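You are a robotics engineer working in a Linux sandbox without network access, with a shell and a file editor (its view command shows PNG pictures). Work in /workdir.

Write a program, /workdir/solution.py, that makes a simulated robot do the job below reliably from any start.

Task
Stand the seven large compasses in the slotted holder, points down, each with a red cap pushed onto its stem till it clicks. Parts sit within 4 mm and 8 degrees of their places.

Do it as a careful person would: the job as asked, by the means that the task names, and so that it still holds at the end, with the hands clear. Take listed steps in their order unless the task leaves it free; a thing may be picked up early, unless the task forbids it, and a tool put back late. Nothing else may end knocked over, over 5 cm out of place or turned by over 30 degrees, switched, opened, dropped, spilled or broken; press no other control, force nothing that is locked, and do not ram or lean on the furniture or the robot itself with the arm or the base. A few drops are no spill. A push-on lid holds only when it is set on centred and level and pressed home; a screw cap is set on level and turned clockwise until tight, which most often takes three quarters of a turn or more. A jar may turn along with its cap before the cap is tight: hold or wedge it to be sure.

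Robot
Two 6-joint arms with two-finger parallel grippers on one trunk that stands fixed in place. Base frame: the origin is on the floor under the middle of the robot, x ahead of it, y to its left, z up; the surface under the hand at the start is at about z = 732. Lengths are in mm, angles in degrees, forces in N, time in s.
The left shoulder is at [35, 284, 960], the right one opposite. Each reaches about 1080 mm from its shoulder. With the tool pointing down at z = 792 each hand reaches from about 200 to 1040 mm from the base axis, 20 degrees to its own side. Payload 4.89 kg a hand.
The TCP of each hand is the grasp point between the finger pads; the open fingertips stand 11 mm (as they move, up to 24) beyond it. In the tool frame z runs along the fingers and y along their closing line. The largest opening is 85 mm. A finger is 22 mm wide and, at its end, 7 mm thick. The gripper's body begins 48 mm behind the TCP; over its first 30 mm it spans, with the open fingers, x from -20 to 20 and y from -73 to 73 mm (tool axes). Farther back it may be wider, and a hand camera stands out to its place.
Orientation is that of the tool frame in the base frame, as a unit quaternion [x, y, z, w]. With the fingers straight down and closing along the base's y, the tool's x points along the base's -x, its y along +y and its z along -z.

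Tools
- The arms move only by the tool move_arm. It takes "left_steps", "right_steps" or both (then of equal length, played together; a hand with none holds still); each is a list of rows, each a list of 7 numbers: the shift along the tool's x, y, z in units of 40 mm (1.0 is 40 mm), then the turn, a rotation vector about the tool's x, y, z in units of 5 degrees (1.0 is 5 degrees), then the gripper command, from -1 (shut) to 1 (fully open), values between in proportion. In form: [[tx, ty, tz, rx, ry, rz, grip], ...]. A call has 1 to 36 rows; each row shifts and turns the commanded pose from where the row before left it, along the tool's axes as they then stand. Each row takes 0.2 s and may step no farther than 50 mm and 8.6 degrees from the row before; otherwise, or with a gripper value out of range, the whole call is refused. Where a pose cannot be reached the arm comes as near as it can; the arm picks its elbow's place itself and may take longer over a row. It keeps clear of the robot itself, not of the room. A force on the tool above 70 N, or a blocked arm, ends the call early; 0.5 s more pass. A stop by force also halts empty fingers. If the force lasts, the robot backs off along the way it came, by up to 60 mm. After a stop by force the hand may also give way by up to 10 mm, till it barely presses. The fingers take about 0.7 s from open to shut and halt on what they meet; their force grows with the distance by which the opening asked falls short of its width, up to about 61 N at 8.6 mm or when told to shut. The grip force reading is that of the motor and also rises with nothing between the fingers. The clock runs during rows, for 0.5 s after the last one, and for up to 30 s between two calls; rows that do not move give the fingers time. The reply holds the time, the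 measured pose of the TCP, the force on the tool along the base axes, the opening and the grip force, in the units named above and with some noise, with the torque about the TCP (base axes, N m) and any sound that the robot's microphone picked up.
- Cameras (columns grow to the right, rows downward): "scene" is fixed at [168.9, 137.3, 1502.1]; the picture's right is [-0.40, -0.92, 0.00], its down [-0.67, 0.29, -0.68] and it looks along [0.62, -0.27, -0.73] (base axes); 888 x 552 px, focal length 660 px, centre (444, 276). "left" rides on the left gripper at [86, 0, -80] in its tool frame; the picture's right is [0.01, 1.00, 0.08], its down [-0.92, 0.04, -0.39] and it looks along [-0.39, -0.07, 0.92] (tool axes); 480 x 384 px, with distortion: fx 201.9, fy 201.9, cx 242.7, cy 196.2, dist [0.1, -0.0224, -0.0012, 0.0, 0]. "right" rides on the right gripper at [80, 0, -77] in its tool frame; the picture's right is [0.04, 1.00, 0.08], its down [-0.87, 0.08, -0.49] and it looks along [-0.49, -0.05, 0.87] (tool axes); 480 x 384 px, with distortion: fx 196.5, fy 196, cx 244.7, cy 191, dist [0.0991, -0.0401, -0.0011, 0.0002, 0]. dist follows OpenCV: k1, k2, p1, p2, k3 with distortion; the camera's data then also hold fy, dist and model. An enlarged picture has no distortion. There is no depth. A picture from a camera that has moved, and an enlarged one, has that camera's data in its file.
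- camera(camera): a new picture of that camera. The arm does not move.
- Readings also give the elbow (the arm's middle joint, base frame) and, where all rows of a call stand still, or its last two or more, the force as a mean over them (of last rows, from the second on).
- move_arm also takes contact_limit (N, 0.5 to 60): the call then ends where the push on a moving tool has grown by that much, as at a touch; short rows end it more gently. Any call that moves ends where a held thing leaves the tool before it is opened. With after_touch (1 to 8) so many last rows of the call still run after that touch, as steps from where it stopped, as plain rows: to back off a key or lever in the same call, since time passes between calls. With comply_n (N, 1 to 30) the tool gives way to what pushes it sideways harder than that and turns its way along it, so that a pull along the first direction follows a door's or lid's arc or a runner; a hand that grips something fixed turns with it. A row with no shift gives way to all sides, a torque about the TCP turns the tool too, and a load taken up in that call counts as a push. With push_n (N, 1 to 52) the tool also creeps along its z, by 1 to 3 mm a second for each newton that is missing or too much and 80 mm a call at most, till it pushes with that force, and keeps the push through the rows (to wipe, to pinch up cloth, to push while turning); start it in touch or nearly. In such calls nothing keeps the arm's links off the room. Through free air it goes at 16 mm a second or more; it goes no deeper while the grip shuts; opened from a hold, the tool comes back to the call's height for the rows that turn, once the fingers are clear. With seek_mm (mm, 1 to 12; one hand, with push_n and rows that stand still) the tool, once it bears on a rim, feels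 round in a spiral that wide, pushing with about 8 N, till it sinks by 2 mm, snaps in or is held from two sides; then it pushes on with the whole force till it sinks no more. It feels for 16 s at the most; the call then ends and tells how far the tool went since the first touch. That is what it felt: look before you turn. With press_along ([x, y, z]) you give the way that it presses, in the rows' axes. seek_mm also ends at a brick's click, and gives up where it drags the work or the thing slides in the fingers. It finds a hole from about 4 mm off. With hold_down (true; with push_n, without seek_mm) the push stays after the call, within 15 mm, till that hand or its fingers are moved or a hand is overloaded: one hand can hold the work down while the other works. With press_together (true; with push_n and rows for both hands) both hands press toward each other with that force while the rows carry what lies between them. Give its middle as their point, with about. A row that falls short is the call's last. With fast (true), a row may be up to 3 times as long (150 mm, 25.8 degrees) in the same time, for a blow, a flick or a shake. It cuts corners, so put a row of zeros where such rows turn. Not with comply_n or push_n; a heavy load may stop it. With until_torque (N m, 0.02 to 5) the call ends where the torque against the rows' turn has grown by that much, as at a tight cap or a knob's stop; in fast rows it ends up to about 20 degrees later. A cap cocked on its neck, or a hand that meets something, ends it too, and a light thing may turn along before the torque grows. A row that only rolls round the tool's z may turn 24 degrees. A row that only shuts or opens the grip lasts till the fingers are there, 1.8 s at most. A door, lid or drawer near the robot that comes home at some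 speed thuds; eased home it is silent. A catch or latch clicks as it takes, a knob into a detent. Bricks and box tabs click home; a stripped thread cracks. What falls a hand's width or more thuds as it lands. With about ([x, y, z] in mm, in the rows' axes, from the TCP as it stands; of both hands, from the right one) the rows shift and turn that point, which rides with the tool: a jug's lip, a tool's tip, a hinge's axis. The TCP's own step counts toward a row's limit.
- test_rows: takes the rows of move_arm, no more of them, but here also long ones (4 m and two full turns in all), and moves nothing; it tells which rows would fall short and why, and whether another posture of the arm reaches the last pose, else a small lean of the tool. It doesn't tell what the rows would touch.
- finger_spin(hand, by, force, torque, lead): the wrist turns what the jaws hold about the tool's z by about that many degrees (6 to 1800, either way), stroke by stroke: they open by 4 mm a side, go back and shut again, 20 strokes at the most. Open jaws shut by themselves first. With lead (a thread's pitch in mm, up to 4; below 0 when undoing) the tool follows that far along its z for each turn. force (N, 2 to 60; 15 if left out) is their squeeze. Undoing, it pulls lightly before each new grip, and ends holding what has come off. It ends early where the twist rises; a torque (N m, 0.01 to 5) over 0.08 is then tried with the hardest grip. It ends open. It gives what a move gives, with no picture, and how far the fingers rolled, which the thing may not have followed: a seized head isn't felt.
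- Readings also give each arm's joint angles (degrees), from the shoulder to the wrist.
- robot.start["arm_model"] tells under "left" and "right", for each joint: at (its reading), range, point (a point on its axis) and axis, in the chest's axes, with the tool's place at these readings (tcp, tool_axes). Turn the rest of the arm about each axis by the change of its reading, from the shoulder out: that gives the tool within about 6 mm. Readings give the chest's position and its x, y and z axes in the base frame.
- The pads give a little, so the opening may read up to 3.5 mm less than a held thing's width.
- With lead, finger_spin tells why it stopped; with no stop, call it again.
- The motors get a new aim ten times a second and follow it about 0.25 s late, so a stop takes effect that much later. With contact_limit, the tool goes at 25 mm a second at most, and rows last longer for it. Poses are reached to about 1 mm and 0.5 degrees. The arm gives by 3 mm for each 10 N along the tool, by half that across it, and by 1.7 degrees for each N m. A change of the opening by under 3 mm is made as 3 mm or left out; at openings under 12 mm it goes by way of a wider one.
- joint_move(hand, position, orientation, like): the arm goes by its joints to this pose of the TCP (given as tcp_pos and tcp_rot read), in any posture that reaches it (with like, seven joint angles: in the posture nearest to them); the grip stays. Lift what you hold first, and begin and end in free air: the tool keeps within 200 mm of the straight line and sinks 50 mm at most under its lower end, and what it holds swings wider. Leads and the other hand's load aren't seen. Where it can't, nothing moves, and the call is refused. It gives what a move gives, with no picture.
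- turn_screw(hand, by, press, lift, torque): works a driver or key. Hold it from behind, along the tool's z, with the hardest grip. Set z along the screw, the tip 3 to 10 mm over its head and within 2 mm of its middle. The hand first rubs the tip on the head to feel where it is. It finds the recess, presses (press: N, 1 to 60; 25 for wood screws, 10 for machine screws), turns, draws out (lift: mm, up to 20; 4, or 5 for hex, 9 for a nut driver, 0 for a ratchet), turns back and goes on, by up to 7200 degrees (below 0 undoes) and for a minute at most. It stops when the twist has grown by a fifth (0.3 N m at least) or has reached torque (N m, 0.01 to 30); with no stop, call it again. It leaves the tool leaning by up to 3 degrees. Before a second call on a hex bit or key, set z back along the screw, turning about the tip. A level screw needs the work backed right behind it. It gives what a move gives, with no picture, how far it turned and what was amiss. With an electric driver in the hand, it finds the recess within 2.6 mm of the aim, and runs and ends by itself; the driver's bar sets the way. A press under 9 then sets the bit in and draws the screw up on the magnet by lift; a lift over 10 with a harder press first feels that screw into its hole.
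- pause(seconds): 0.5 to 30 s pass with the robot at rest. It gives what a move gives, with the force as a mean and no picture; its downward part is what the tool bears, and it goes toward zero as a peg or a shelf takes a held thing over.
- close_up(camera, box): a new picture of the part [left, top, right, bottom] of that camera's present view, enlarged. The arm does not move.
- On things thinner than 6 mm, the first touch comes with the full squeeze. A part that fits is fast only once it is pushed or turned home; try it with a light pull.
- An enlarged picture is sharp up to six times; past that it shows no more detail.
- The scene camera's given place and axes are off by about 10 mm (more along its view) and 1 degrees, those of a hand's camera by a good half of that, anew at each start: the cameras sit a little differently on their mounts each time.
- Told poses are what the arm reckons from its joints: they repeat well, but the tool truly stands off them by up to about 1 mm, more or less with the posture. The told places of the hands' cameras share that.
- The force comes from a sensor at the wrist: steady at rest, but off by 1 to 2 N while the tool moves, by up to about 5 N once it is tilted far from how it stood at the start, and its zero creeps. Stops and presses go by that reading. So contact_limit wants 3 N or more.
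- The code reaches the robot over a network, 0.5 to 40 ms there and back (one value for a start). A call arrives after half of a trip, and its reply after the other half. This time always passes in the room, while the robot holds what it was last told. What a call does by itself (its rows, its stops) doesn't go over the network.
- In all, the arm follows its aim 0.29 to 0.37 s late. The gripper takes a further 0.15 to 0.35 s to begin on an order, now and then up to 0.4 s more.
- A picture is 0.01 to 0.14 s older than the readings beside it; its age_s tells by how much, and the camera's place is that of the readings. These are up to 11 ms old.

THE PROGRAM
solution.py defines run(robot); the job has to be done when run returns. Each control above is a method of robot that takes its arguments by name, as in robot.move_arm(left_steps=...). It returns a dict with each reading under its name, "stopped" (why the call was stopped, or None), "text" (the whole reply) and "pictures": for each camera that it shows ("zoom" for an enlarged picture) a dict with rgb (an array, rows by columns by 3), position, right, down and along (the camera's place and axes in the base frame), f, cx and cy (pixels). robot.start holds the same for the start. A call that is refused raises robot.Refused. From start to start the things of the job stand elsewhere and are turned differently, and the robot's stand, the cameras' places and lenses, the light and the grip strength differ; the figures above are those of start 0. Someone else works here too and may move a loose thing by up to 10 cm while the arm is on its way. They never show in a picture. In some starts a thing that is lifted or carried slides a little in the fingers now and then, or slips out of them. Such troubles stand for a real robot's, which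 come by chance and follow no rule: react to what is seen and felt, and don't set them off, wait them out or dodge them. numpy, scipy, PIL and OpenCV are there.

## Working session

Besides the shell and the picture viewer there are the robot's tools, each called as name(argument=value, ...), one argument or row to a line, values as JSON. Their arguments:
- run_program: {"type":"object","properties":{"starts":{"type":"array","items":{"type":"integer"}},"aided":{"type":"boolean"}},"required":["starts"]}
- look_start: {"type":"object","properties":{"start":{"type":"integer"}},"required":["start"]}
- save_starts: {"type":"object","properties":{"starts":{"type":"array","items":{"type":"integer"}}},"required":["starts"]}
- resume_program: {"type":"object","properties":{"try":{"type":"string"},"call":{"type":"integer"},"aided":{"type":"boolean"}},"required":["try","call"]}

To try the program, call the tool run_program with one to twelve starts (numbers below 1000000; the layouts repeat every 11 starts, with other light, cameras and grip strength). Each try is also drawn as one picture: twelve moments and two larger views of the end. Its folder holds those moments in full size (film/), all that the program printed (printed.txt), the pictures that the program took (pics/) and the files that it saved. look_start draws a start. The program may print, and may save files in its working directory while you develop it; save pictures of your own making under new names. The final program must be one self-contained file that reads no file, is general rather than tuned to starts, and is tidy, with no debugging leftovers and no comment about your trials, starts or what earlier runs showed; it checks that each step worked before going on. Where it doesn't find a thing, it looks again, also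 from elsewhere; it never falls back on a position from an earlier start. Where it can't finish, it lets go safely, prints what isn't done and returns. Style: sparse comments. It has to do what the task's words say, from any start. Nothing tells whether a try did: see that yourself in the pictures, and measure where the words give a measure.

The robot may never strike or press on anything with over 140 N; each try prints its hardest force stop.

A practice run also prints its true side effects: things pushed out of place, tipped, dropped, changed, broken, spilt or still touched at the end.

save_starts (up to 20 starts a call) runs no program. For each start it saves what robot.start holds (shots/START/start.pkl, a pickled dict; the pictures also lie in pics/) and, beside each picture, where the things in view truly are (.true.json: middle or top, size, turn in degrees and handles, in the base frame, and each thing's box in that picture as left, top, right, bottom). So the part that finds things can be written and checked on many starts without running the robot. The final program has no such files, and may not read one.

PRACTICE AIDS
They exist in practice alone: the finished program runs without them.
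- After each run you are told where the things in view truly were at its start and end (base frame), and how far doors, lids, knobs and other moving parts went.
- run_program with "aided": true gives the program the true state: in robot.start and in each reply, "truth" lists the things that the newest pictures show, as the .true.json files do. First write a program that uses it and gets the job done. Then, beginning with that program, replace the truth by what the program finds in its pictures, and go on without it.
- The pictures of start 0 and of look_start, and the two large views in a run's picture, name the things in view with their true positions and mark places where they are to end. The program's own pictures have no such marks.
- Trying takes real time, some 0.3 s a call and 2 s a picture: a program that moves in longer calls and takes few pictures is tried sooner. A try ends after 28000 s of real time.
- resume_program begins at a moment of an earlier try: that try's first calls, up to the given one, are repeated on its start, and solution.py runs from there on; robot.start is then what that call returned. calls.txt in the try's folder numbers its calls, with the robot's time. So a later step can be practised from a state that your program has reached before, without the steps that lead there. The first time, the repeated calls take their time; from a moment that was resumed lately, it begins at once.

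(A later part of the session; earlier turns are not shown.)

```bash
cd /workdir && cat src/f_job.py | head -420
```

```text
# ---------------------------------------------------------------- the job

class Setback(Exception):
    """A step did not work out; the job looks again and goes on from what it finds."""


class Job:
    def __init__(self, robot):
        self.robot = robot
        readings = dict(robot.start)
        self.arms = [Arm(robot, name, readings) for name in ("right", "left")]
        self.scene = Eye(robot, "scene")
        self.eyes = [self.scene] + [arm.eye for arm in self.arms]
        self.room = Room()
        self.planner, self.wary = (Planner(self.room, self.arms, margin) for margin in (0, 3))
        self.capped, self.clicked = np.zeros((2, COUNT), bool)
        self.things, self.overview, self.tried = [], [], []

    # ---- moving

    def other(self, arm):
        return self.arms[arm is self.arms[0]]

    def checked(self, arm, reply):
        if arm.held and arm.width < 2.5:
            raise Setback("the thing left the fingers")
        if reply["stopped"]:
            raise Setback(reply["stopped"])
        return reply

    def reach(self, arm, goal):
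        """Go to the pose if there is a clear way; tells if there was."""
        way = self.room.route(arm, goal, self.other(arm).balls())
        if way is None:
            return False
        self.checked(arm, arm.sweep(way, goal))
        off = untwist(inv(arm.pose) @ goal)
        if norm(off[:3]) > 6 or norm(off[3:]) > 3:
            raise Setback("the arm fell short")
        return True

    def travel(self, arm, goal):
        """Go to the pose; the other arm makes way if it has to."""
        other = self.other(arm)
        if not (self.reach(arm, goal) or any(self.reach(other, T) and self.reach(arm, goal) for T in (other.home, *other.retreats))):
            raise Setback("no clear way")

    def vantage(self, arm, places, target, sights=None):
        """Take the camera to the first of the places that it can reach and that has a clear sight; tells if it did."""
        avoid = self.other(arm).balls()
        sights = np.reshape(target if sights is None else sights, (-1, 3))
        for place in places:
            if norm(place - arm.chain.base) > 1150 or any(s(place, sights).any() for s in self.room.screens(sights[0])):
                continue
            for T, q in arm.aims(place, target)[:5]:
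                if self.room.gap(arm, q, arm.span) > TRAVEL_GAP and ball_gap(arm.balls(q), avoid) > 50:
                    if self.reach(arm, T):
                        return True
        return False

    # ---- looking

    def screens(self, eye, target=np.zeros(3)):
        return [s for arm in self.arms for s in arm.screens(eye)] + self.room.screens(target)

    def wide(self, eye):
        view = eye.wide()
        view.screens = self.screens(view.eye)
        return view

    def close_ups(self, points, margin, eyes=None, sights=None):
        """Enlarged pictures of the points from those cameras that now have a good part of the sights in view."""
        views = []
        sights = np.reshape(points if sights is None else sights, (-1, 3))
        for eye in eyes or self.eyes:
            preview = eye.preview()
            preview.screens = self.screens(preview.eye, sights[0])
            if np.mean(preview.sees(sights, 6) & ~preview.hidden(sights)) > 0.4 and preview.scale(sights[0]) > 0.25:
                views.append(eye.zoom(points, margin))
                views[-1].screens = preview.screens
        return views

    def tour(self, arm, stops):
        views = []
        for place, target, yaw in stops:
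            z = unit(target - place)
            T = frame(place, z, np.cross(heading(yaw), z)) @ turn(EX, -12) @ inv(arm.eye.bracket)
            if self.reach(arm, T):
                views.append(self.wide(arm.eye))
        self.travel(arm, arm.home)
        return views + [self.wide(arm.eye)]

    def look_round(self, attempt=0):
        """Wide pictures from all cameras; each attempt takes them from other places."""
        random = np.random.default_rng(attempt)
        views = []
        for arm in self.arms:
            side = np.array([1, np.sign(arm.chain.base[1]), 1])
            ground = self.room.table * UP
            views += self.tour(arm, [(side * place + ground + min(attempt, 1) * random.uniform(-60, 60, 3) * [1, 1, 0.3],
                                      side * [*target, 0] + ground, side[1] * yaw) for place, target, yaw in TOUR])
        return views + [self.wide(self.scene)]

    def get_bearings(self):
        for arm in self.arms:
            self.checked(arm, arm.shift(max(0, arm.home[2, 3] - arm.pose[2, 3]) * UP))
        self.travel(self.arms[1], self.arms[1].home)
        views = []
        for attempt in range(3):
            views += self.look_round(attempt)
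            for eye in self.eyes:
                balance(eye, [v for v in views if v.camera is eye], TABLE_GUESS)
            table, tracks = calibrate(views, TABLE_GUESS)
            if table is None:
                continue
            score, holder = find_holder(views, table)
            log("cal", table, len(tracks), score, [untwist(e.mount) for e in self.eyes])
            if score < 0.02:
                continue
            front = np.mean([t[0][2] for _, t in tracks], 0) - holder[:3, 3]
            holder = holder @ turn(UP, 180 * (front @ holder[:3, 1] < 0))
            leaflet = find_leaflet(views, holder)
            self.room.furnish(holder, leaflet)
            holder = self.measure_holder()
            if holder is not None:
                self.room.furnish(holder, leaflet)
                for view in views:
                    view.screens.append(self.room.scenery.hide)
                self.overview = views
                log("holder", holder[:3, 3], holder[:3, 0], holder[2, 3] - table)
                return True
            self.room.__init__()
        return False

    def face(self, point, rise, distance):
        """Take the nearer hand's camera in front of that point of the holder; gives that camera."""
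        arm = min(self.arms, key=lambda a: norm(point - a.chain.base))
        ways = [self.room.holder[:3, :3] @ heading(90 + a, rise) for a in (0, 30, -30, 60, -60)]
        self.vantage(arm, [point + way * distance for way in ways], point)
        return arm.eye

    def measure_holder(self):
        holder = self.room.holder
        slots = apply(holder, np.outer(SLOT_X, EX) + UP)
        views = [v for half in (slots[:3], slots[-3:]) for v in self.close_ups(half, 16, [self.scene])]
        for half in (slots[:3], slots[-3:]):
            views += self.close_ups(half, 16, [self.face(half[1], 55, 230)])
        for view in views:
            view.screens.remove(self.room.scenery.hide)
        for reach in (5, 2):
            holder, shares = fit(SLOTS, holder, views, [5, 5, 5, 0.01, 0.01, 2], reach)
        log("holder fit", shares, [v.shift for v in views])
        return holder if np.sum(shares > 0.6) >= 2 else None

    def guesses(self, kind, middle, tilted=False):
        yaws = range(0, 360 if kind is COMPASSES or tilted else 180, 15 if tilted or kind is CAPS else 6)
        pitches = (-60, -30, -12, 12, 30, 60, 85) if kind is COMPASSES else (25, 55, 90)
        rolls = (0, 45, 90, 135) if kind is COMPASSES else (0,)
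        return [lying(kind, middle, *angles) for angles in itertools.product(yaws, *((pitches, rolls) if tilted else ()))]

    def settle(self, kind, T, views, tilt, rise=4.0):
        """Fit a loose thing; gives its pose, or None if the pictures don't bear it out."""
        for view in views:
            view.shift = np.zeros(3)
        if kind is COMPASSES:
            T, shares = fit_compass(T, views, [4, 4, 4, tilt, 5, 2 * tilt])
        else:
            T, shares = fit(CAP, T, views, [4, rise, 4, tilt, 15, 0.01])
        shares = shares[~np.isnan(shares)]
        log("  settle", kind.name, T[:3, 3], T[:3, 2], shares)
        return (T, shares.mean()) if len(shares) and shares.mean() > 0.55 else (None, 0)

    def loose(self, kind):
        return [t for t in self.things if t.kind is kind]

    def take_stock(self, kind, wanted):
        """Find that many loose things of that kind: patches on which the wide views agree, then close-ups of each."""
        self.things = [t for t in self.things if t.kind is not kind]
        for point in agreed_spots(self.overview, kind.tone, self.room) if wanted else ():
            known = self.loose(kind)
            if len(known) < wanted and all(norm(t.middle - point) > (20 if kind is COMPASSES else 8) for t in known):
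                self.identify(kind, point)
        log("stock", kind.name, [t.middle.round() for t in self.loose(kind)])

    def identify(self, kind, point):
        """Note the thing that lies at about that point, if close-ups show one."""
        thing = None
        margin, radius = (75, 14) if kind is COMPASSES else (25, 8)
        sights = point + 4 * UP
        views = self.close_ups(point, margin, sights=sights)
        for arm in sorted(self.arms, key=lambda a: norm(point - a.chain.base)) * 2:
            if len(views) >= 2 and max(angle(views[0].eye - point, v.eye - point) for v in views) > 20:
                break
            places = [point + heading(a, e) * 260 for e in (65, 45) for a in range(0, 360, 45)]
            places = [p for p in places if all(angle(p - point, v.eye - point) > 25 for v in views)]
            if self.vantage(arm, sorted(places, key=lambda p: norm(p - arm.pose[:3, 3])), point, sights):
                views += self.close_ups(point, margin, [arm.eye], sights)
        taken = [t.pose for t in self.loose(kind)]
        best = 0
        for tilted in (False, True) if views else ():
            T, scores = locate(kind.shape, self.guesses(kind, point, tilted), views, radius, [15, 15, 8], taken)
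            T, share = self.settle(kind, T, views, 12 if tilted else 0.5) if scores.max() > 0.55 else (None, 0)
            if share > best + 0.05:
                thing, best = Thing(kind, T, views), share
            if best > 0.75:
                break
        if thing and all(norm(t.middle - thing.middle) > 7 for t in self.loose(kind)):
            self.things.append(thing)

    def refresh(self, thing):
        """Look at the thing again with all cameras; a Setback if it is no longer about where it was."""
        kind = thing.kind
        sights = np.array([thing.ends[0], thing.middle]) + 5 * UP
        views = self.close_ups([thing.ends[0], 2 * thing.middle - thing.ends[0]], 18, sights=sights)
        taken = [t.pose for t in self.loose(kind) if t is not thing]
        T, scores = locate(kind.shape, [thing.pose], views, 5, [5, 5, 0.3], taken) if views else (None, np.zeros(1))
        T = self.settle(kind, T, views, 0.5, 0.4)[0] if scores.max() > 0.55 else None
        if T is None:
            raise Setback(f"the {kind.name} is no longer where it was")
        thing.pose, thing.views = T, views

    def inspect(self, slot):
        """Note whether a compass stands in the slot, and whether it wears a cap."""
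        seat = self.room.seat(slot)
        views = self.close_ups(apply(seat, np.outer([-55, -35, -10, 10], UP)), 12)
        if not views:
            return
        T, scores = locate(HEAD[2:], [seat], views, 6, [4, 4, 4])
        T, shares = fit(HEAD[2:], T, views, [3, 3, 3, 3, 3, 6])
        self.room.filled[slot] = np.any((scores > 0.55) & (shares > 0.45))
        log("  inspect", slot, [v.camera.name[0] for v in views], scores, shares, untwist(inv(seat) @ T))
        head = T
        T, scores = locate(CAP, [T @ pose(p=[0, 0, CAPS.rest + z]) for z in range(0, 19, 3)], views, 2, [1, 1, 1])
        T, shares = fit(CAP, T, views, [1, 1, 3, 2, 2, 0.01])
        self.capped[slot] = self.room.filled[slot] and np.any((scores > 0.55) & (shares > 0.45))
        self.clicked[slot] &= self.capped[slot] and T[2, 3] - head[2, 3] < CAPS.rest + 2.5
        log("    cap", scores, shares, untwist(inv(head) @ T), self.room.filled[slot], self.capped[slot], self.clicked[slot])
        keep(views, [(HEAD[2:], head), (CAP, T)])

    def inspect_holder(self):
        for slots in np.array_split(np.arange(COUNT), 2):
            self.face(self.room.seat(slots[1])[:3, 3], 25, 280)
            for slot in slots:
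                self.inspect(slot)

    # ---- handling

    def relief(self, thing):
        return Relief(thing, [t for t in self.things if t is not thing], self.room.table)

    def grasps(self, thing, styles):
        """Grasps of those styles, the best first; those like one that was tried on it in vain cost more."""
        grasps = self.wary.grasps(thing, self.relief(thing), styles)
        for place, tool in self.tried:
            for grasp in grasps if norm(place - thing.middle) < 6 else ():
                grasp.cost += 3 + 8 * np.exp(-(norm(untwist(inv(tool) @ grasp.tool)[3:]) / 18) ** 2)
        return sorted(grasps, key=lambda g: g.cost)

    def take(self, thing, grasp):
        """Pick the thing up."""
        arm, kind = grasp.arm, thing.kind
        self.tried.append((thing.middle, grasp.tool))
        arm.jaws(grasp.opening)
        self.travel(arm, grasp.ready)
        self.refresh(thing)
        again = self.planner.grasps(thing, self.relief(thing), [grasp.style], [arm])
        if not again:
            raise Setback("no room for the fingers")
        grasp = again[0]
        if grasp.opening != arm.opening:
            arm.jaws(grasp.opening)
        offset = -next((v.shift for v in thing.views if v.camera is arm.eye), np.zeros(3))
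        sight = unit(thing.middle - arm.eye.preview().eye)
        offset -= sight * (sight @ offset)
        tool = moved(grasp.tool, offset)
        above = moved(tool, -(grasp.depth + 9) * grasp.inward)
        arm.exit = [grasp.ready]
        self.checked(arm, arm.line(above, 10))
        arm.exit = [above, grasp.ready]
        feel = 3.0 if kind is CAPS and grasp.depth < 6 else 0.0
        near, free = moved(tool, -4 * grasp.inward), arm.force
        reply = arm.follow(straight(above, near, 2, 2) + straight(near, moved(tool, feel * grasp.inward), 0.7, 2), contact_limit=3.5)
        depth = grasp.depth + (arm.pose[:3, 3] - tool[:3, 3]) @ grasp.inward
        log("take", kind.name, arm.name, grasp.style, grasp.opening, "depth", grasp.depth, depth, bool(reply["stopped"]), arm.force, offset)
        if depth < grasp.depth - 5:
            raise Setback("the fingers met something")
        if reply["stopped"] and (arm.force - free)[2] > 1.5:
            arm.nudge(UP)
        arm.jaws(0)
        hold = inv(moved(arm.pose, -offset)) @ thing.pose
        hold[1, 3] = 0
        low, high = (6, 24) if kind is CAPS and grasp.style[2] is not None else (kind.width - 2.2, kind.width + 1.6)
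        log("  width", arm.width, arm.force)
        if not low < arm.width < high:
            arm.jaws(grasp.opening)
            raise Setback(f"the fingers missed the {kind.name}")
        arm.held = Held(kind, hold, arm.pose)
        self.things.remove(thing)
        lifted = moved(arm.pose, 14 * UP)
        arm.exit = [lifted, moved(lifted, -30 * tool[:3, 2])]
        self.withdraw(arm)
        self.glance(arm)

    def withdraw(self, arm):
        """Back out of a tight place by the way that was noted for it."""
        way, arm.exit = [arm.pose] + arm.exit, []
        if len(way) > 1:
            self.checked(arm, arm.follow(through(way, 6, 4)))

    def release(self, arm):
        arm.held = None
        arm.jaws(arm.span + 12)
        arm.exit = [moved(arm.pose, -22 * arm.pose[:3, 2] + 12 * UP)]
        self.withdraw(arm)

    def find_held(self, arm, views, refine):
        """The held thing's pose; if the views don't show it as it was held, it is sought as it may have slid."""
        kind, pivot = arm.held.kind, pose(p=[0, 0, fingertip(arm.span) - 4])
        for swings, radius in (((0,), 6), (sorted(range(-70, 71, 5), key=abs), 12)) if views else ():
            guesses = [arm.pose @ pivot @ turn(EY, a) @ inv(pivot) @ arm.held.pose for a in swings]
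            T, scores = locate(kind.shape, guesses, views, radius, [radius / 2] * 3, doubts=np.abs(swings) / 1000)
            T, shares = refine(T)
            log("  held", [v.camera.name[0] for v in views], scores, shares, untwist(inv(arm.pose @ arm.held.pose) @ T))
            if np.sum(shares > 0.6) >= min(2, len(views)) or kind is CAPS and np.any(shares > 0.6):
                return T
            keep(views, [(kind.solid, T)])
        raise Setback(f"the {kind.name} in the fingers does not show clearly")

    def glance(self, arm):
        """See by the hand's own camera whether a compass has swung in the fingers."""
        if arm.held.kind is COMPASSES:
            view = arm.eye.zoom(apply(arm.pose, [(0, 0, 20), (60, 0, 30), (0, 0, 85)]), 16)
            view.screens, view.slack = self.screens(view.eye), 0.3
            hold = inv(arm.pose) @ self.find_held(arm, [view], lambda T: fit(HEAD, T, [view], [2, 2, 4, 6, 4, 8]))
            if angle(hold[:3, 2], arm.held.pose[:3, 2]) > 6:
                arm.held.pose = hold

    def put_down(self, arm):
        """Lay what the hand holds on a bare part of the table, where it can be taken well; else where it came from."""
        held = arm.held
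        spots = bare_spots(self.overview, self.room, self.things)
        tools = itertools.chain(itertools.islice(self.wary.layings(arm, spots, self.wanting(held.kind)), 12), [held.source])
        self.reach(self.other(arm), self.other(arm).home)
        tool = next((T for T in tools if self.reach(arm, moved(T, 30 * UP))), None)
        if tool is None:
            raise Setback(f"no place to lay the {held.kind.name}")
        arm.exit = [moved(tool, 30 * UP)]
        arm.follow(straight(arm.pose, moved(tool, 5 * UP), 3, 2) + straight(moved(tool, 5 * UP), moved(tool, -2 * UP), 0.7, 2),
                   contact_limit=3.5)
        point = Thing(held.kind, arm.pose @ held.pose).middle
        log("put down", point, arm.pose[2, 3] - tool[2, 3], tool is held.source)
        self.release(arm)
        self.identify(held.kind, point)

    def posts(self, arm, sights):
        """Tool poses, each with its camera's place and the arm's spheres, from which the sights can be watched."""
        target = sights.mean(0)
        found = [(arm.pose, arm.eye.preview().eye, arm.balls())] if arm.eye.preview().sees(sights, 30).all() else []
        for a, e, distance in itertools.product((*range(0, 60, 8), *range(60, 121, 15), *range(124, 181, 8)), (0, 12, 28), (240, 330, 440)):
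            place = target + self.room.holder[:3, :3] @ heading(a, e) * distance
            for T, q in arm.aims(place, target)[:5] if norm(place - arm.chain.base) < 1150 else ():
                if arm.eye.preview(T).sees(sights, 30).all() and self.room.gap(arm, q, arm.span) > TRAVEL_GAP:
                    found.append((T, place, arm.balls(q)))
                    break
        return found

    def bring(self, arm, kind, hold, slot):
        """Carry the thing to just over its place, with the free hand's camera watching from the side.

        Gives the thing's pose when it is home.
        """
        watcher, top = self.other(arm), self.room.seat(slot)[:3, 3]
        sights = top + np.outer((-HEAD_LENGTH + 1, -20, 50, 75) if kind is COMPASSES else (-24, -2, 11, 13), UP)
        others = self.room.standing(top).hide
        if watcher.opening < OPEN:
            watcher.jaws(OPEN)
        posts = [post for post in self.posts(watcher, sights) if kind is COMPASSES or not others(post[1], 2 * sights - post[1]).any()]
        plans = []
        for cost, _, home in self.planner.seatings(arm, kind, hold, slot):
            tool = home @ inv(hold)
            near = moved(tool, (kind.hover - kind.rest) * UP)
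            swept = np.vstack([arm.balls(arm.chain.solve(T)) for T in (tool, near)])
            screens = arm.screens(np.zeros(3), near, round(kind.width)) + [others]
            front = top + 3 * unit(flat(tool[:3, 2])) + np.outer(range(12, 31, 2), UP)
            lines = [unit(top - arm.eye.preview(near).eye) * (2 if kind is CAPS else 0.3)]
            scene = self.scene.preview().eye
            if not any(s(scene, sights).any() for s in screens):
                lines.append(0.5 * unit(top - scene))
            plans.append((cost + min(uncertainty(lines), 50), home, None))
            for T, place, balls in posts:
                if not any(s(place, sights).any() for s in screens) and ball_gap(balls, swept) > 50:
                    line = unit(top - place) * 250 * norm(flat(top - place)) / norm(top - place) ** 2
                    covered = np.mean(np.any([s(place, front) for s in screens], 0))
                    moves = norm(T[:3, 3] - watcher.pose[:3, 3]) > 1
                    plans.append((cost + uncertainty([*lines, line]) + 3 * covered + moves, home, T))
        if not plans:
            raise Setback("the place can't be reached with this hold")
        plans.sort(key=lambda plan: plan[0])
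        home = plans[0][1]
        self.travel(arm, moved(home, (kind.hover - kind.rest) * UP) @ inv(hold))
        for cost, _, T in [plan for plan in plans if plan[1] is home][:8]:
            if T is None or norm(T[:3, 3] - watcher.pose[:3, 3]) < 1 or self.reach(watcher, T):
                break
        log("bring", cost, plans[0][0], len(posts), len(plans), watcher.eye.preview().eye - top, arm.pose[:3, 2])
        return home

    # ---- compasses

    def sight_compass(self, arm, slot):
        """Correct the hold of the compass over its slot, from all cameras, each checked against the slots it sees."""
        mouth = apply(self.room.holder, [SLOT_X[slot], 0, 1])
        line = apply(arm.pose @ arm.held.pose, np.outer([-20, -50, -90, -140], UP))
        views = self.close_ups([*line, mouth], 14, [e for e in self.eyes if e is not arm.eye])
        for view in views:
            if fit(SLOTS, self.room.holder, [view], [0.01] * 6)[1][0] > 0.5:
                view.slack = 0.05
            else:
                view.shift = np.zeros(3)
```

```bash
cd /workdir && sed -n 420,680p src/f_job.py
```

```text
                view.shift = np.zeros(3)
        views += self.close_ups(line, 14, [arm.eye], line[:2])
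        T = self.find_held(arm, views, lambda T: fit_compass(T, views, [3, 3, 3, 5, 5, 5]))
        spin = untwist(inv(arm.pose @ arm.held.pose) @ T)[5]
        arm.held.pose = inv(arm.pose) @ T @ turn(UP, -spin / 2)  # its turn about the stem shows least well

    def stand(self, arm, slot):
        """Put the held compass into the slot."""
        home = self.bring(arm, COMPASSES, arm.held.pose, slot)
        entry = COMPASS_LENGTH - HEAD_LENGTH

        def at(height):
            return moved(home, height * UP) @ inv(arm.held.pose)

        for attempt in range(8):
            self.sight_compass(arm, slot)
            off = inv(moved(home, COMPASSES.hover * UP)) @ arm.pose @ arm.held.pose
            log("  off", apply(off, -145 * UP)[:2], untwist(off))
            if max(norm(apply(off, -145 * UP)[:2]), norm(untwist(off)[3:] * [1, 1, 0.6])) < 1.5 + 0.2 * attempt:
                arm.exit = [at(COMPASSES.hover)]
                self.checked(arm, arm.line(at(entry + 3), 5, 2))
                way = straight(at(entry + 3), at(entry - 25), 1.2, 2), straight(at(entry - 25), at(5), 4, 2) + straight(at(5), at(-2), 0.8, 2)
                for poses in way:
                    if arm.follow(poses, contact_limit=3.5 + 0.2 * attempt)["stopped"]:
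                        break
                height = arm.pose[2, 3] - at(0)[2, 3]
                log("  down", height, arm.force)
                if height < 3.5 or arm.width < 2.5:
                    self.room.filled[slot] = True
                    self.release(arm)
                    return self.inspect(slot)
            self.checked(arm, arm.line(at(COMPASSES.hover), 5, 2))
            arm.exit = []
        raise Setback("the compass does not go into its slot")

    # ---- caps

    def read_mouth(self, cap):
        """Turn the cap's pose so that its mouth is toward -z, if its last pictures tell which end is open."""
        for view in cap.views:
            T, (share,) = fit(CAP, cap.pose, [view], [1, 1, 1, 1, 1, 0.01], 1.5)
            end, facing, hole = mouth_evidence(T, view)
            if share > 0.7 and (hole > 0.25 and facing > 0.3 or hole < 0.06 and facing > 0.55):
                cap.mouth -= end * (2 if hole > 0.25 else -1)
        if cap.mouth < 0:
            cap.pose, cap.mouth = cap.pose @ turn(EX, 180), -cap.mouth
        return cap.mouth > 0

    def find_mouth(self, cap):
        """Look into the cap's ends from ever other places till it is clear which of them is open; tells if it is."""
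        tried = []
        for arm in sorted(self.arms, key=lambda a: norm(cap.middle - a.chain.base)) * 2:
            if cap.mouth or self.read_mouth(cap):
                return True
            ways = [heading(a, e) for a in range(0, 360, 15) for e in (35, 45, 55, 75)]
            ways = [w for w in ways if abs(w @ cap.pose[:3, 2]) > 0.5 and all(angle(w, t) > 25 for t in tried)]
            places = [cap.middle + w * d for w in ways for d in (200, 270, 340)]
            eye = arm.eye.preview().eye
            places.sort(key=lambda p: norm(p - eye) + norm(p - cap.middle) - 2500 * min(0.75, abs(unit(p - cap.middle) @ cap.pose[:3, 2])))
            if self.vantage(arm, places, cap.middle, cap.ends + 2 * UP):
                tried.append(arm.eye.preview().eye - cap.middle)
                self.refresh(cap)
        return self.read_mouth(cap)

    def sight_cap(self, arm, slot):
        """Correct the hold of the cap over its stem, from cameras that are each first set on that stem."""
        arm.held.pose, stem = gripped(arm.held.pose), self.room.seat(slot)
        T = arm.pose @ arm.held.pose
        sights = [*apply(stem, np.outer([-14, -3], UP)), apply(T, -CAP_LENGTH / 2 * UP)]
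        views = self.close_ups([apply(stem, -34 * UP), apply(T, 5 * UP)], 10, sights=sights)
        views = [view for view in views if anchor(HEAD, stem, view, 7)]
        if views:
            stem, _ = fit(HEAD, stem, views, [0.01, 0.01, 0.01, 1, 1, 4], 1.5)
            stem, shares = fit(HEAD[:2], stem, views, [0.01] * 6, 0.7)
            log("  stem", [v.camera.name[0] for v in views], shares, untwist(inv(self.room.seat(slot)) @ stem)[3:], [v.shift for v in views])
            views = [v for v, share in zip(views, shares) if share > 0.5]
        for view in views:
            view.slack = 0.02

        def refine(T):
            across = 2
            for own in (v for v in views if v.camera is arm.eye):
                hold, across = inv(own.tool) @ T, 0.01
                hold[1, 3] = pads_middle(own, arm.span) + own.shift @ own.tool[:3, 1]
                T = own.tool @ hold
            return fit(CAP, T, views, [across, 3, 3, 6, 0.01, 0.01])

        arm.held.pose = inv(arm.pose) @ self.find_held(arm, views, refine)
        keep(views, [(HEAD, stem), (CAP, arm.pose @ arm.held.pose)])

    def hook(self, arm, slot, aside):
        """Hang the tilted cap's rim over the stem, draw the stem to the end of its play and right the cap; tells if it went on."""
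        top, R = self.room.seat(slot)[:3, 3], upright(arm.pose @ arm.held.pose)[:3, :3]
        from_mouth = pose(p=[0, 0, CAP_LENGTH / 2]) @ inv(arm.held.pose)

        def at(out, z=-2, tilt=HOOK_TILT):
            across = np.cross(UP, way)
            return pose(turn(across, tilt)[:3, :3] @ R, top + out * way + aside * across + z * UP) @ from_mouth

        for way in np.array([-EY, EX, -EX, EY]) @ self.room.holder[:3, :3].T:
            rating = self.planner.rate(arm, [at(2), at(4 - HOOK_REACH), at(0, -4, 0)], arm.span)
            if rating and not np.delete(rating[1] & self.room.filled, slot).any():
                break
        else:
            raise Setback("no room to tilt the cap")
        self.checked(arm, arm.line(at(2, 2), 4, 4))
        free, out = arm.force, -6.5
        arm.exit = [at(0, 10, 0)]
        self.checked(arm, arm.steer([arm.pose, at(2), at(out)]))
        while out > -HOOK_REACH and (arm.force - free) @ way < HOOK_FORCE:
            self.checked(arm, arm.steer([at(out), at(out - 1.5)]))
            out -= 1.5
        log("  drag", way @ self.room.holder[:3, :3], aside, out, (apply(arm.pose @ inv(from_mouth), [0, 0, 0]) - top) @ self.room.holder[:3, :3], arm.force - free)
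        self.checked(arm, arm.steer([at(out), at(out + 3, -3, 5), at(0, -4, 0)]))
        log("  hook", (apply(arm.pose @ inv(from_mouth), [0, 0, 0]) - top) @ self.room.holder[:3, :3], arm.force - free)
        return self.press(arm, slot, arm.held.pose, free, -2.5)

    def press(self, arm, slot, hold, free, least):
        """Push the cap down till it clicks, then ease off; tells if it is on the stem.

        It is pushed gently as long as its mouth is higher than least over the stem's top.
        """
        top = self.room.seat(slot)[2, 3]
        for _ in range(30):
            height, force = apply(arm.pose @ hold, -CAP_LENGTH / 2 * UP)[2] - top, (arm.force - free)[2]
            limit = PRESS_FORCE if height < least else 8
            if self.clicked[slot] or force > limit or height < -23:
                break
            reply = self.checked(arm, arm.nudge(-np.clip((PRESS_FORCE + 5 - force) / 7, 1, 3) * UP))
            self.clicked[slot] = height < -10 and "snap" in reply["text"]
            log("   press", height, arm.force - free, arm.width)
        while (arm.force - free)[2] > 4:
            self.checked(arm, arm.nudge(max(1, (arm.force - free)[2] / 5) * UP))
        return height < least, force

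    def cap_on(self, arm, slot):
        """Push the held cap onto the stem in that slot."""
        self.bring(arm, CAPS, arm.held.pose, slot)
        hover = self.room.seat(slot)[:3, 3] + CAPS.hover * UP
        asides = itertools.cycle((0, 0.9, -0.9, 0, 1.8, -1.8))
        for _ in range(12):
            self.sight_cap(arm, slot)
            T = arm.pose @ arm.held.pose
            log("  off", T[:3, 3] - hover, angle(T[:3, 2], UP))
            if norm(T[:3, 3] - hover) < 3 and angle(T[:3, 2], UP) < 4:
                if self.hook(arm, slot, next(asides))[0]:
                    self.capped[slot] = True
                    self.release(arm)
                    return self.inspect(slot)
                self.withdraw(arm)
            else:
                self.checked(arm, arm.line(pose(upright(T)[:3, :3], hover) @ inv(arm.held.pose), 5, 3))
        raise Setback("the cap does not go onto its stem")

    def press_home(self, slot):
        """Press a cap that has not clicked from above, with the shut fingers."""
        ways = [(seating[0] + (90 - lean) / 20, arm, hold) for lean in (90, 65, 45) for hold in [under_fingers(lean)]
                for arm in self.arms for seating in self.planner.seatings(arm, CAPS, hold, slot)[:1]]
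        if not ways:
            raise Setback("a cap can't be reached to press it home")
        _, arm, hold = min(ways, key=lambda way: way[0])
        arm.jaws(0)
        self.bring(arm, CAPS, hold, slot)
        arm.exit = [arm.pose]
        on, force = self.press(arm, slot, hold, arm.force, -2.5)
        self.clicked[slot] |= on and force > PRESS_FORCE
        self.withdraw(arm)
        self.inspect(slot)

    # ---- the whole

    def wanting(self, kind):
        """The slots that are ready for a thing of that kind."""
        return np.flatnonzero(~self.room.filled if kind is COMPASSES else self.room.filled & ~self.capped)

    def steps(self, thing):
        """The ways to fit the thing; if there is no straight one, those by way of a better place on the table."""
        kind, slots = thing.kind, self.wanting(thing.kind)
        grasps = self.grasps(thing, kind.fitting) if kind is COMPASSES or self.find_mouth(thing) else []
        return self.wary.fittings(thing, [g for g in grasps[:24] if g.cost < 20], slots) or [
            Step(thing, grasp, slot, grasp.cost + 10, indices(grasp.crowded), False)
            for grasp in self.grasps(thing, kind.moving + kind.fitting)[:40] for slot in slots]

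    def fit_one(self, kind):
        step = first_step([step for thing in self.loose(kind) for step in self.steps(thing)])
        if step is None:
            raise Setback(f"no {kind.name} is found that can be taken")
        arm = step.grasp.arm
        log("PLAN" if step.direct else "MOVE", step.thing.middle, arm.name, step.grasp.style, step.grasp.cost, step.cost, "slot", step.slot)
        self.take(step.thing, step.grasp)
        if not step.direct:
            self.put_down(arm)
        elif kind is COMPASSES:
            self.stand(arm, step.slot)
        else:
            self.cap_on(arm, step.slot)

    def progress(self):
        return self.room.filled.sum() + self.capped.sum() + self.clicked.sum()

    def work(self):
        """Go on step by step till all is done or several steps in a row have brought nothing."""
        filled, history = self.room.filled, []
        self.take_stock(COMPASSES, np.sum(~filled))
        self.take_stock(CAPS, np.sum(~self.capped))
        while not self.clicked.all() and history.count(self.progress()) < 3:
            history.append(self.progress())
            self.room.litter = LITTER_HEIGHT - 10 * filled.all()
            if not filled.all():
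                self.fit_one(COMPASSES)
            elif np.any(self.capped & ~self.clicked):
                self.press_home(np.argmax(self.capped & ~self.clicked))
            else:
                self.fit_one(CAPS)

    def clear_hands(self):
        for arm in self.arms:
            if arm.held and arm.width < 2.5:
                arm.held = None
            self.withdraw(arm)
        for arm in sorted(self.arms, key=lambda a: a.held is not None):
            if arm.held:
                self.put_down(arm)
            self.travel(arm, arm.home)
            arm.jaws(OPEN)

    def run(self):
        best, idle, trouble = 0, 0, "the holder was not found"
        for attempt in itertools.count() if self.get_bearings() else ():
            try:
                if attempt:
                    self.clear_hands()
                    self.inspect_holder()
                    self.clear_hands()
                    if self.clicked.all() or idle > PATIENCE:
                        break
                    self.overview = self.look_round(idle)
                self.work()
            except (Setback, self.robot.Refused) as setback:
                trouble = setback
                log("SETBACK", setback, [f.name for f in traceback.extract_tb(setback.__traceback__)])
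                if idle > PATIENCE + 2:
                    break
            best, idle = max(best, self.progress()), 0 if self.progress() > best else idle + 1
        if self.clicked.all():
            print("Done: seven compasses stand in the holder, each with its cap clicked on.")
        else:
            print(f"Not done: {np.sum(~self.room.filled)} slots are empty and {np.sum(~self.clicked)} caps are not clicked on ({trouble}).")


def run(robot):
    Job(robot).run()
```

```bash
cd /workdir && cat src/e_plan.py
```

```text
# ---------------------------------------------------------------- things and grasps

@dataclasses.dataclass(frozen=True, eq=False)
class Kind:
    name: str
    tone: str
    shape: list  # what shows by its tone
    solid: list
    balls: np.ndarray
    top: float  # z of the upper end in its own frame
    width: float  # between the fingers
    hover: float  # height of its origin over the seat before it goes in
    rest: float  # the same once it is home
    fitting: list  # grasp styles for fitting it
    moving: list  # and for only moving it


COMPASSES = Kind("compass", "blue", HEAD, HEAD + LEGS,
                 np.vstack([row_of_balls((0, 0, -30), (0, 0, -54), 11, 3), row_of_balls((0, 0, -70), (0, 0, -149), 6, 9)]),
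                 top=0.0, width=2 * STEM_RADIUS, hover=COMPASS_LENGTH - HEAD_LENGTH + 12, rest=0.0,
                 fitting=list(itertools.product((12, 20, 28, 38, 48), range(-36, 37, 9), [None])),
                 moving=list(itertools.product((-36, -24, -12, -6, 0, 12, 30), range(-35, 36, 5), (0, 180))))
CAPS = Kind("cap", "red", CAP, CAP, row_of_balls((0, 0, -6), (0, 0, 6), CAP_RADIUS, 3),
            top=CAP_LENGTH / 2, width=2 * CAP_RADIUS, hover=CAP_LENGTH / 2 + 10, rest=-7.0,
            fitting=list(itertools.product((0, 12, 25, 38, 48), range(-36, 37, 12), [None])),
            moving=list(itertools.product((-40, -20, 0, 20, 40), (-25, 0, 25), (0, 90, 180, 270))))


@dataclasses.dataclass(eq=False)
class Thing:
    kind: Kind
    pose: np.ndarray
    views: list = dataclasses.field(default_factory=list)
    mouth: float = 0.0  # how sure it is that a cap's mouth is toward -z

    @property
    def middle(self):
        return apply(self.pose, self.kind.shape[-1][1].mean(0))

    @property
    def ends(self):
        return apply(self.pose, [(0, 0, self.kind.top), (0, 0, self.kind.solid[-1][1][:, 2].min())])


@dataclasses.dataclass(eq=False)
class Held:
    kind: Kind
    pose: np.ndarray  # in the tool frame
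    source: np.ndarray  # the tool's pose when it was taken


@dataclasses.dataclass(eq=False)
class Grasp:
    arm: Arm
    tool: np.ndarray
    inward: np.ndarray  # the way along which the fingers come down round the thing
    depth: float  # how far they then reach past its axis
    opening: int
    style: tuple  # lean, roll and swivel
    cost: float
    crowded: np.ndarray  # slots whose compasses would be in the way

    @property
    def ready(self):
        return moved(self.tool, -14 * self.inward - 30 * self.tool[:3, 2])


@dataclasses.dataclass(eq=False)
class Step:
    thing: Thing
    grasp: Grasp
    slot: int
    cost: float
    crowded: frozenset  # slots that have to be empty still
    direct: bool  # else the thing is first laid on the table and taken anew


def indices(mask):
    return frozenset(np.flatnonzero(mask))


def lying(kind, middle, yaw, pitch=0.0, roll=0.0):
    """A pose with the kind's middle at that point and its axis along yaw and pitch."""
    return frame(middle, heading(yaw, pitch), heading(yaw + 90)) @ turn(UP, roll) @ pose(p=-kind.shape[-1][1].mean(0))


def upright(T):
    """The nearest pose to T whose z axis points up."""
    axis = np.cross(T[:3, 2], UP)
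    return pose(turn(unit(axis), angle(T[:3, 2], UP))[:3, :3] @ T[:3, :3], T[:3, 3])


def gripped(hold):
    """A cap's pose in the tool, squared up with the pads: its x axis along their closing line."""
    return frame(hold[:3, 3], hold[:3, 2] * [1, 0, 1], EY)


def under_fingers(lean):
    """The pose in the tool of a cap on whose top the shut fingers bear, pointing down by that angle."""
    up = -heading(0, lean)
    return frame([7 * (lean < 90), 0, fingertip(0) - 4] - (4 + CAP_LENGTH / 2) * up, up, EY)


class Relief:
    """A height map, a cell to the millimetre, of what lies round the upper end of a thing."""

    REACH = 60

    def __init__(self, thing, others, table):
        n = 2 * self.REACH + 1
        self.corner = thing.ends[0, :2] - self.REACH
        self.height = np.zeros((n, n), np.float32)
        x, y = np.meshgrid(*(self.corner[:, None] + np.arange(n)))
        wood, bare, pegs = np.zeros((3, n, n), bool)
        for view in thing.views:
            grid = np.stack([x, y, np.full(x.shape, table + BOARD_HEIGHT)], -1)
            uv = view.project(grid)
            shown = view.sees(grid) & ~view.hidden(grid.reshape(-1, 3)).reshape(n, n)
            shown &= ~ndimage.binary_dilation((sample(view.tones["red"], uv) > 0.09) | (sample(view.tones["blue"], uv) > 0.07))
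            timber = shown & (sample(view.tones["wood"], uv) > 0.075)
            wood, bare = wood | timber, bare | (shown & ~timber)
            if thing.kind is CAPS:
                grey = shown & ~timber
                specks = ndimage.binary_opening(grey, np.ones((2, 2)))
                specks &= ~ndimage.binary_propagation(ndimage.binary_opening(grey, np.ones((7, 7))), mask=grey)
                pegs |= specks & (ndimage.uniform_filter(timber * 1.0, 11) > 0.3)
        board = ndimage.binary_closing(ndimage.binary_opening(wood & ~bare, np.ones((3, 3))), np.ones((7, 7)))
        self.height[board] = BOARD_HEIGHT
        self.height[pegs] = PEG_HEIGHT
        if thing.kind is CAPS:
            across, _, along = apply(inv(thing.pose), np.dstack([x, y, np.full(x.shape, thing.middle[2])])).transpose(2, 0, 1)
            sides = [(abs(along) < 7) & (abs(across - out) < 4) for out in (-8, 8)]
            floor = thing.ends[:, 2].min() - CAP_RADIUS * norm(thing.pose[:2, 2])
            raised = floor > table + BOARD_HEIGHT / 2 or all(board[side].sum() > 2 * bare[side].sum() for side in sides)
            table = floor - BOARD_HEIGHT * raised
        for other in others:
            for _, corners in other.kind.solid:
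                points = apply(other.pose, corners)
                mask = np.zeros((n, n), np.uint8)
                cv2.fillConvexPoly(mask, np.int32(np.round(points[hull(points[:, :2]), :2] - self.corner)), 1)
                self.height = np.maximum(self.height, mask * np.float32(points[:, 2].max() - table))
        self.height = cv2.dilate(self.height, np.ones((3, 3))) + table

    def clearance(self, points):
        i, j = np.int32(np.clip(np.round(points[..., :2] - self.corner), 0, 2 * self.REACH)).T
        return (points[..., 2] - self.height[j, i].T).min(-1)


@functools.lru_cache(None)
def finger_skin(opening, width):
    """Points on the ends of the fingers all along their way from that opening to that width."""
    tip = fingertip(opening)
    rim = [(s * (7 + 4 * np.sin(a)), tip - 4 + 4 * np.cos(a)) for s in (-1, 1) for a in np.radians([0, 30, 60, 90])]
    rim += [(x, tip) for x in (-3.5, 0, 3.5)] + [(s * 11, tip - back) for s in (-1, 1) for back in (8, 12, 17, 24, 32)]
    points = [(x, s * y, z) for x, z in rim for s in (-1, 1) for y in np.arange(opening / 2 + 7.5, width / 2, -2.3)]
    points += [(x, s * (opening / 2 + out), tip - back) for x in (-7, 0, 7) for s in (-1, 1)
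               for out, back in ((10.5, 5), (14, 9), (14, 16), (14, 25))]
    return np.array(points)


def grasp_pose(thing, style, opening):
    """The tool's pose with the fingers just level with the thing's axis, and the way in.

    The hand leans toward the upper end, rolls about the thing's axis and swivels about the way in.
    A swivel of None is the grasp for fitting the thing, which keeps to its upper end.
    """
    lean, roll, swivel = style
    axis = thing.pose[:3, 2]
    down = -UP if abs(axis[2]) < 0.95 else EX
    if swivel is None or thing.kind is COMPASSES:
        at, corner = thing.kind.top - np.clip(0.3 * (lean - 20), -6, 6 if thing.kind is COMPASSES else lean / 12), -7
        if lean < 0:
            at, corner = thing.kind.top - 10, 7
    else:
        at, corner = 0, -7 * np.sign(lean)
    base = frame(apply(thing.pose, [0, 0, at]), down - axis * (axis @ down), -axis) @ turn(EX, roll)
    if swivel is not None:
        base = frame(base[:3, 3], -UP, -axis + 0.01 * EX) @ turn(UP, swivel) @ turn(EX, roll)
    return base @ turn(EY, lean) @ pose(p=[-corner, 0, 4 - fingertip(opening)]) @ turn(EY, -lean) @ pose(
        p=[0, 0, -4]) @ turn(EY, lean), base[:3, 2]


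class Planner:
    """Finds grasps and ways of fitting that keep so many millimetres and degrees to spare."""

    def __init__(self, room, arms, margin):
        self.room, self.arms, self.margin = room, arms, margin

    def rate(self, arm, poses, opening, load=None, low=False):
        """The cost of working at these poses and the slots that have to be empty for it; None if it can't be done."""
        cost, crowded = 0.0, np.zeros(COUNT, bool)
        joints = [arm.chain.solve(T) for T in poses]
        if any(q is None for q in joints) or np.ptp(joints, axis=0).max() > 60:
            return None
        for q in joints:
            gap, pegs = self.room.gaps(arm, q, opening, load, low)
            if min(gap, arm.chain.slack(q)) < self.margin:
                return None
            crowded |= pegs < 1 + self.margin
            cost = max(cost, max(0, 1 - gap / 25) * 3 + max(0, 1 - arm.chain.slack(q) / 18) * 5)
        return cost, crowded

    def grasps(self, thing, relief, styles, arms=None):
        kind, found = thing.kind, []
        depths = np.arange(8.0, -2.1, -0.5)
        for style in styles:
            lean, roll, swivel = style
            across = np.radians(swivel or 0) * (abs(thing.pose[2, 2]) < 0.8)
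            if roll and abs(np.sin(across)) > 0.5:
                continue
            width = round(kind.width * abs(np.cos(across)) + CAP_LENGTH * abs(np.sin(across)))
            spare, least = (0.4, 2.0 if swivel is None else 0.5 - 2.5 * abs(np.sin(across))) if kind is CAPS else (1.2, 2.5)
            choices = []
            for opening in (width + 11, max(width + 6, 13)):
                level, inward = grasp_pose(thing, style, opening)
                skin = apply(level, finger_skin(opening, width))
                free = depths[relief.clearance(skin + depths[:, None, None] * inward) >= spare]
                if len(free) and free[0] >= least + self.margin / 6:
                    choices.append((max(0, 6 - free[0]) + (opening < width + 11) * 0.8, free[0], opening, level))
            if not choices:
                continue
            cost, depth, opening, level = min(choices, key=lambda c: c[0])
            cost += abs(lean - (38 if swivel is None else 0)) / 10 + abs(roll) / 12
            for arm in arms or self.arms:
                grasp = Grasp(arm, moved(level, depth * inward), inward, depth, opening, style, cost, None)
                rating = self.rate(arm, [grasp.tool, grasp.ready], opening, low=True)
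                if rating and not (rating[1] & self.room.filled).any():
                    grasp.cost, grasp.crowded = cost + rating[0], rating[1]
                    found.append(grasp)
        return sorted(found, key=lambda g: g.cost)

    def layings(self, arm, spots, slots):
        """Tool poses that lay the held thing level on the bare table, so that it can be taken to one of the slots."""
        kind, hold = arm.held.kind, arm.held.pose
        leans = [frame(np.zeros(3), -UP, -EX) @ turn(EY, a) for a in sorted(range(-50, 51, 2), key=abs)]
        level = min(leans, key=lambda T: max(0.02 + 0.3 * abs(hold[1, 2]), abs((T @ hold)[2, 2])))
        corners = np.vstack([finger_skin(arm.span + 12, arm.span), *(apply(hold, c) for _, c in kind.solid)])
        level = moved(level, -flat(apply(level @ hold, kind.top * UP)) - apply(level, corners)[:, 2].min() * UP)
        roomy = spots[::6, ::6].reshape(-1, 4)
        roomy = sorted(roomy[roomy[:, 3] > 24], key=lambda s: norm(s[:3] - arm.pose[:3, 3]) - 6 * min(s[3], 50))
        for spot, yaw in itertools.product(roomy[:300], sorted(range(-150, 181, 30), key=abs)):
            T = moved(turn(UP, yaw) @ level, spot[:3])
            thing = Thing(kind, T @ hold)
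            cells = (np.linspace(*thing.ends, 9)[:, :2] - spots[0, 0, :2]) / (spots[1, 1, :2] - spots[0, 0, :2])
            rating = ndimage.map_coordinates(spots[..., 3], cells.T, order=1).min() > 22 and self.rate(
                arm, [T, moved(T, 30 * UP)], arm.span + 12, arm.load, low=True)
            if rating and rating[0] < 2 and not (rating[1] & self.room.filled).any():
                thing.pose = lying(kind, flat(thing.middle) + (spot[2] + 5.5) * UP, np.degrees(np.arctan2(*thing.pose[1::-1, 2])))
                grasps = self.grasps(thing, Relief(thing, [], spot[2]), [style for style in kind.fitting if style[1] == 0])
                if any(self.fittings(thing, [g for g in grasps if g.cost < 5], [slot]) for slot in slots):
                    yield T

    def seatings(self, arm, kind, hold, slot, step=12):
        """Ways to fit a thing that sits in the tool as hold, the best first: cost, crowded slots, its pose when home."""
        found = []
        for yaw in (0, 180) if kind is COMPASSES else range(0, 360, step):
            home = self.room.seat(slot) @ turn(UP, yaw) @ pose(p=[0, 0, kind.rest])
            tool = home @ inv(hold)
            toward = -unit(flat(tool[:3, 2])) @ self.room.holder[:3, 1]
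            if toward < 0.2 and tool[2, 2] > -0.9:
                continue
            rating = self.rate(arm, [tool, moved(tool, (kind.hover - kind.rest + 6) * UP)], 20)
            if rating:
                rating[1][slot] = False
                if not (rating[1] & self.room.filled).any():
                    found.append((rating[0] + 1 - toward, rating[1], home))
        return sorted(found, key=lambda f: f[0])

    def fittings(self, thing, grasps, slots):
        """The steps that take the thing straight to one of the slots."""
        steps = []
        for slot in slots:
            found = []
            for grasp in grasps:
                if not any(s.cost <= grasp.cost + 1 and s.crowded <= indices(grasp.crowded) for s in found):
                    found += [Step(thing, grasp, slot, grasp.cost + cost, indices(grasp.crowded | crowded), True) for cost, crowded, _
                              in self.seatings(grasp.arm, thing.kind, inv(grasp.tool) @ thing.pose, slot, 24)[:1]]
            steps += found
        return steps


def first_step(steps):
    """The step that, with those that can still follow it, gets the most things to their slots at the least cost."""
    table = {}
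    for step in sorted(steps, key=lambda s: s.cost):
        table.setdefault((step.thing, step.slot), []).append(step)

    @functools.lru_cache(None)
    def best(left, used):
        choices = [(1000 * len(left), None)]
        for (thing, slot), rows in table.items():
            step = thing in left and slot not in used and next((s for s in rows if not s.crowded & used), None)
            if step:
                choices.append((step.cost * (1 + len(left) / 100) + best(left - {thing}, used | {slot})[0], step))
        return min(choices, key=lambda c: c[0])

    return best(frozenset(step.thing for step in steps), frozenset())[1]
```

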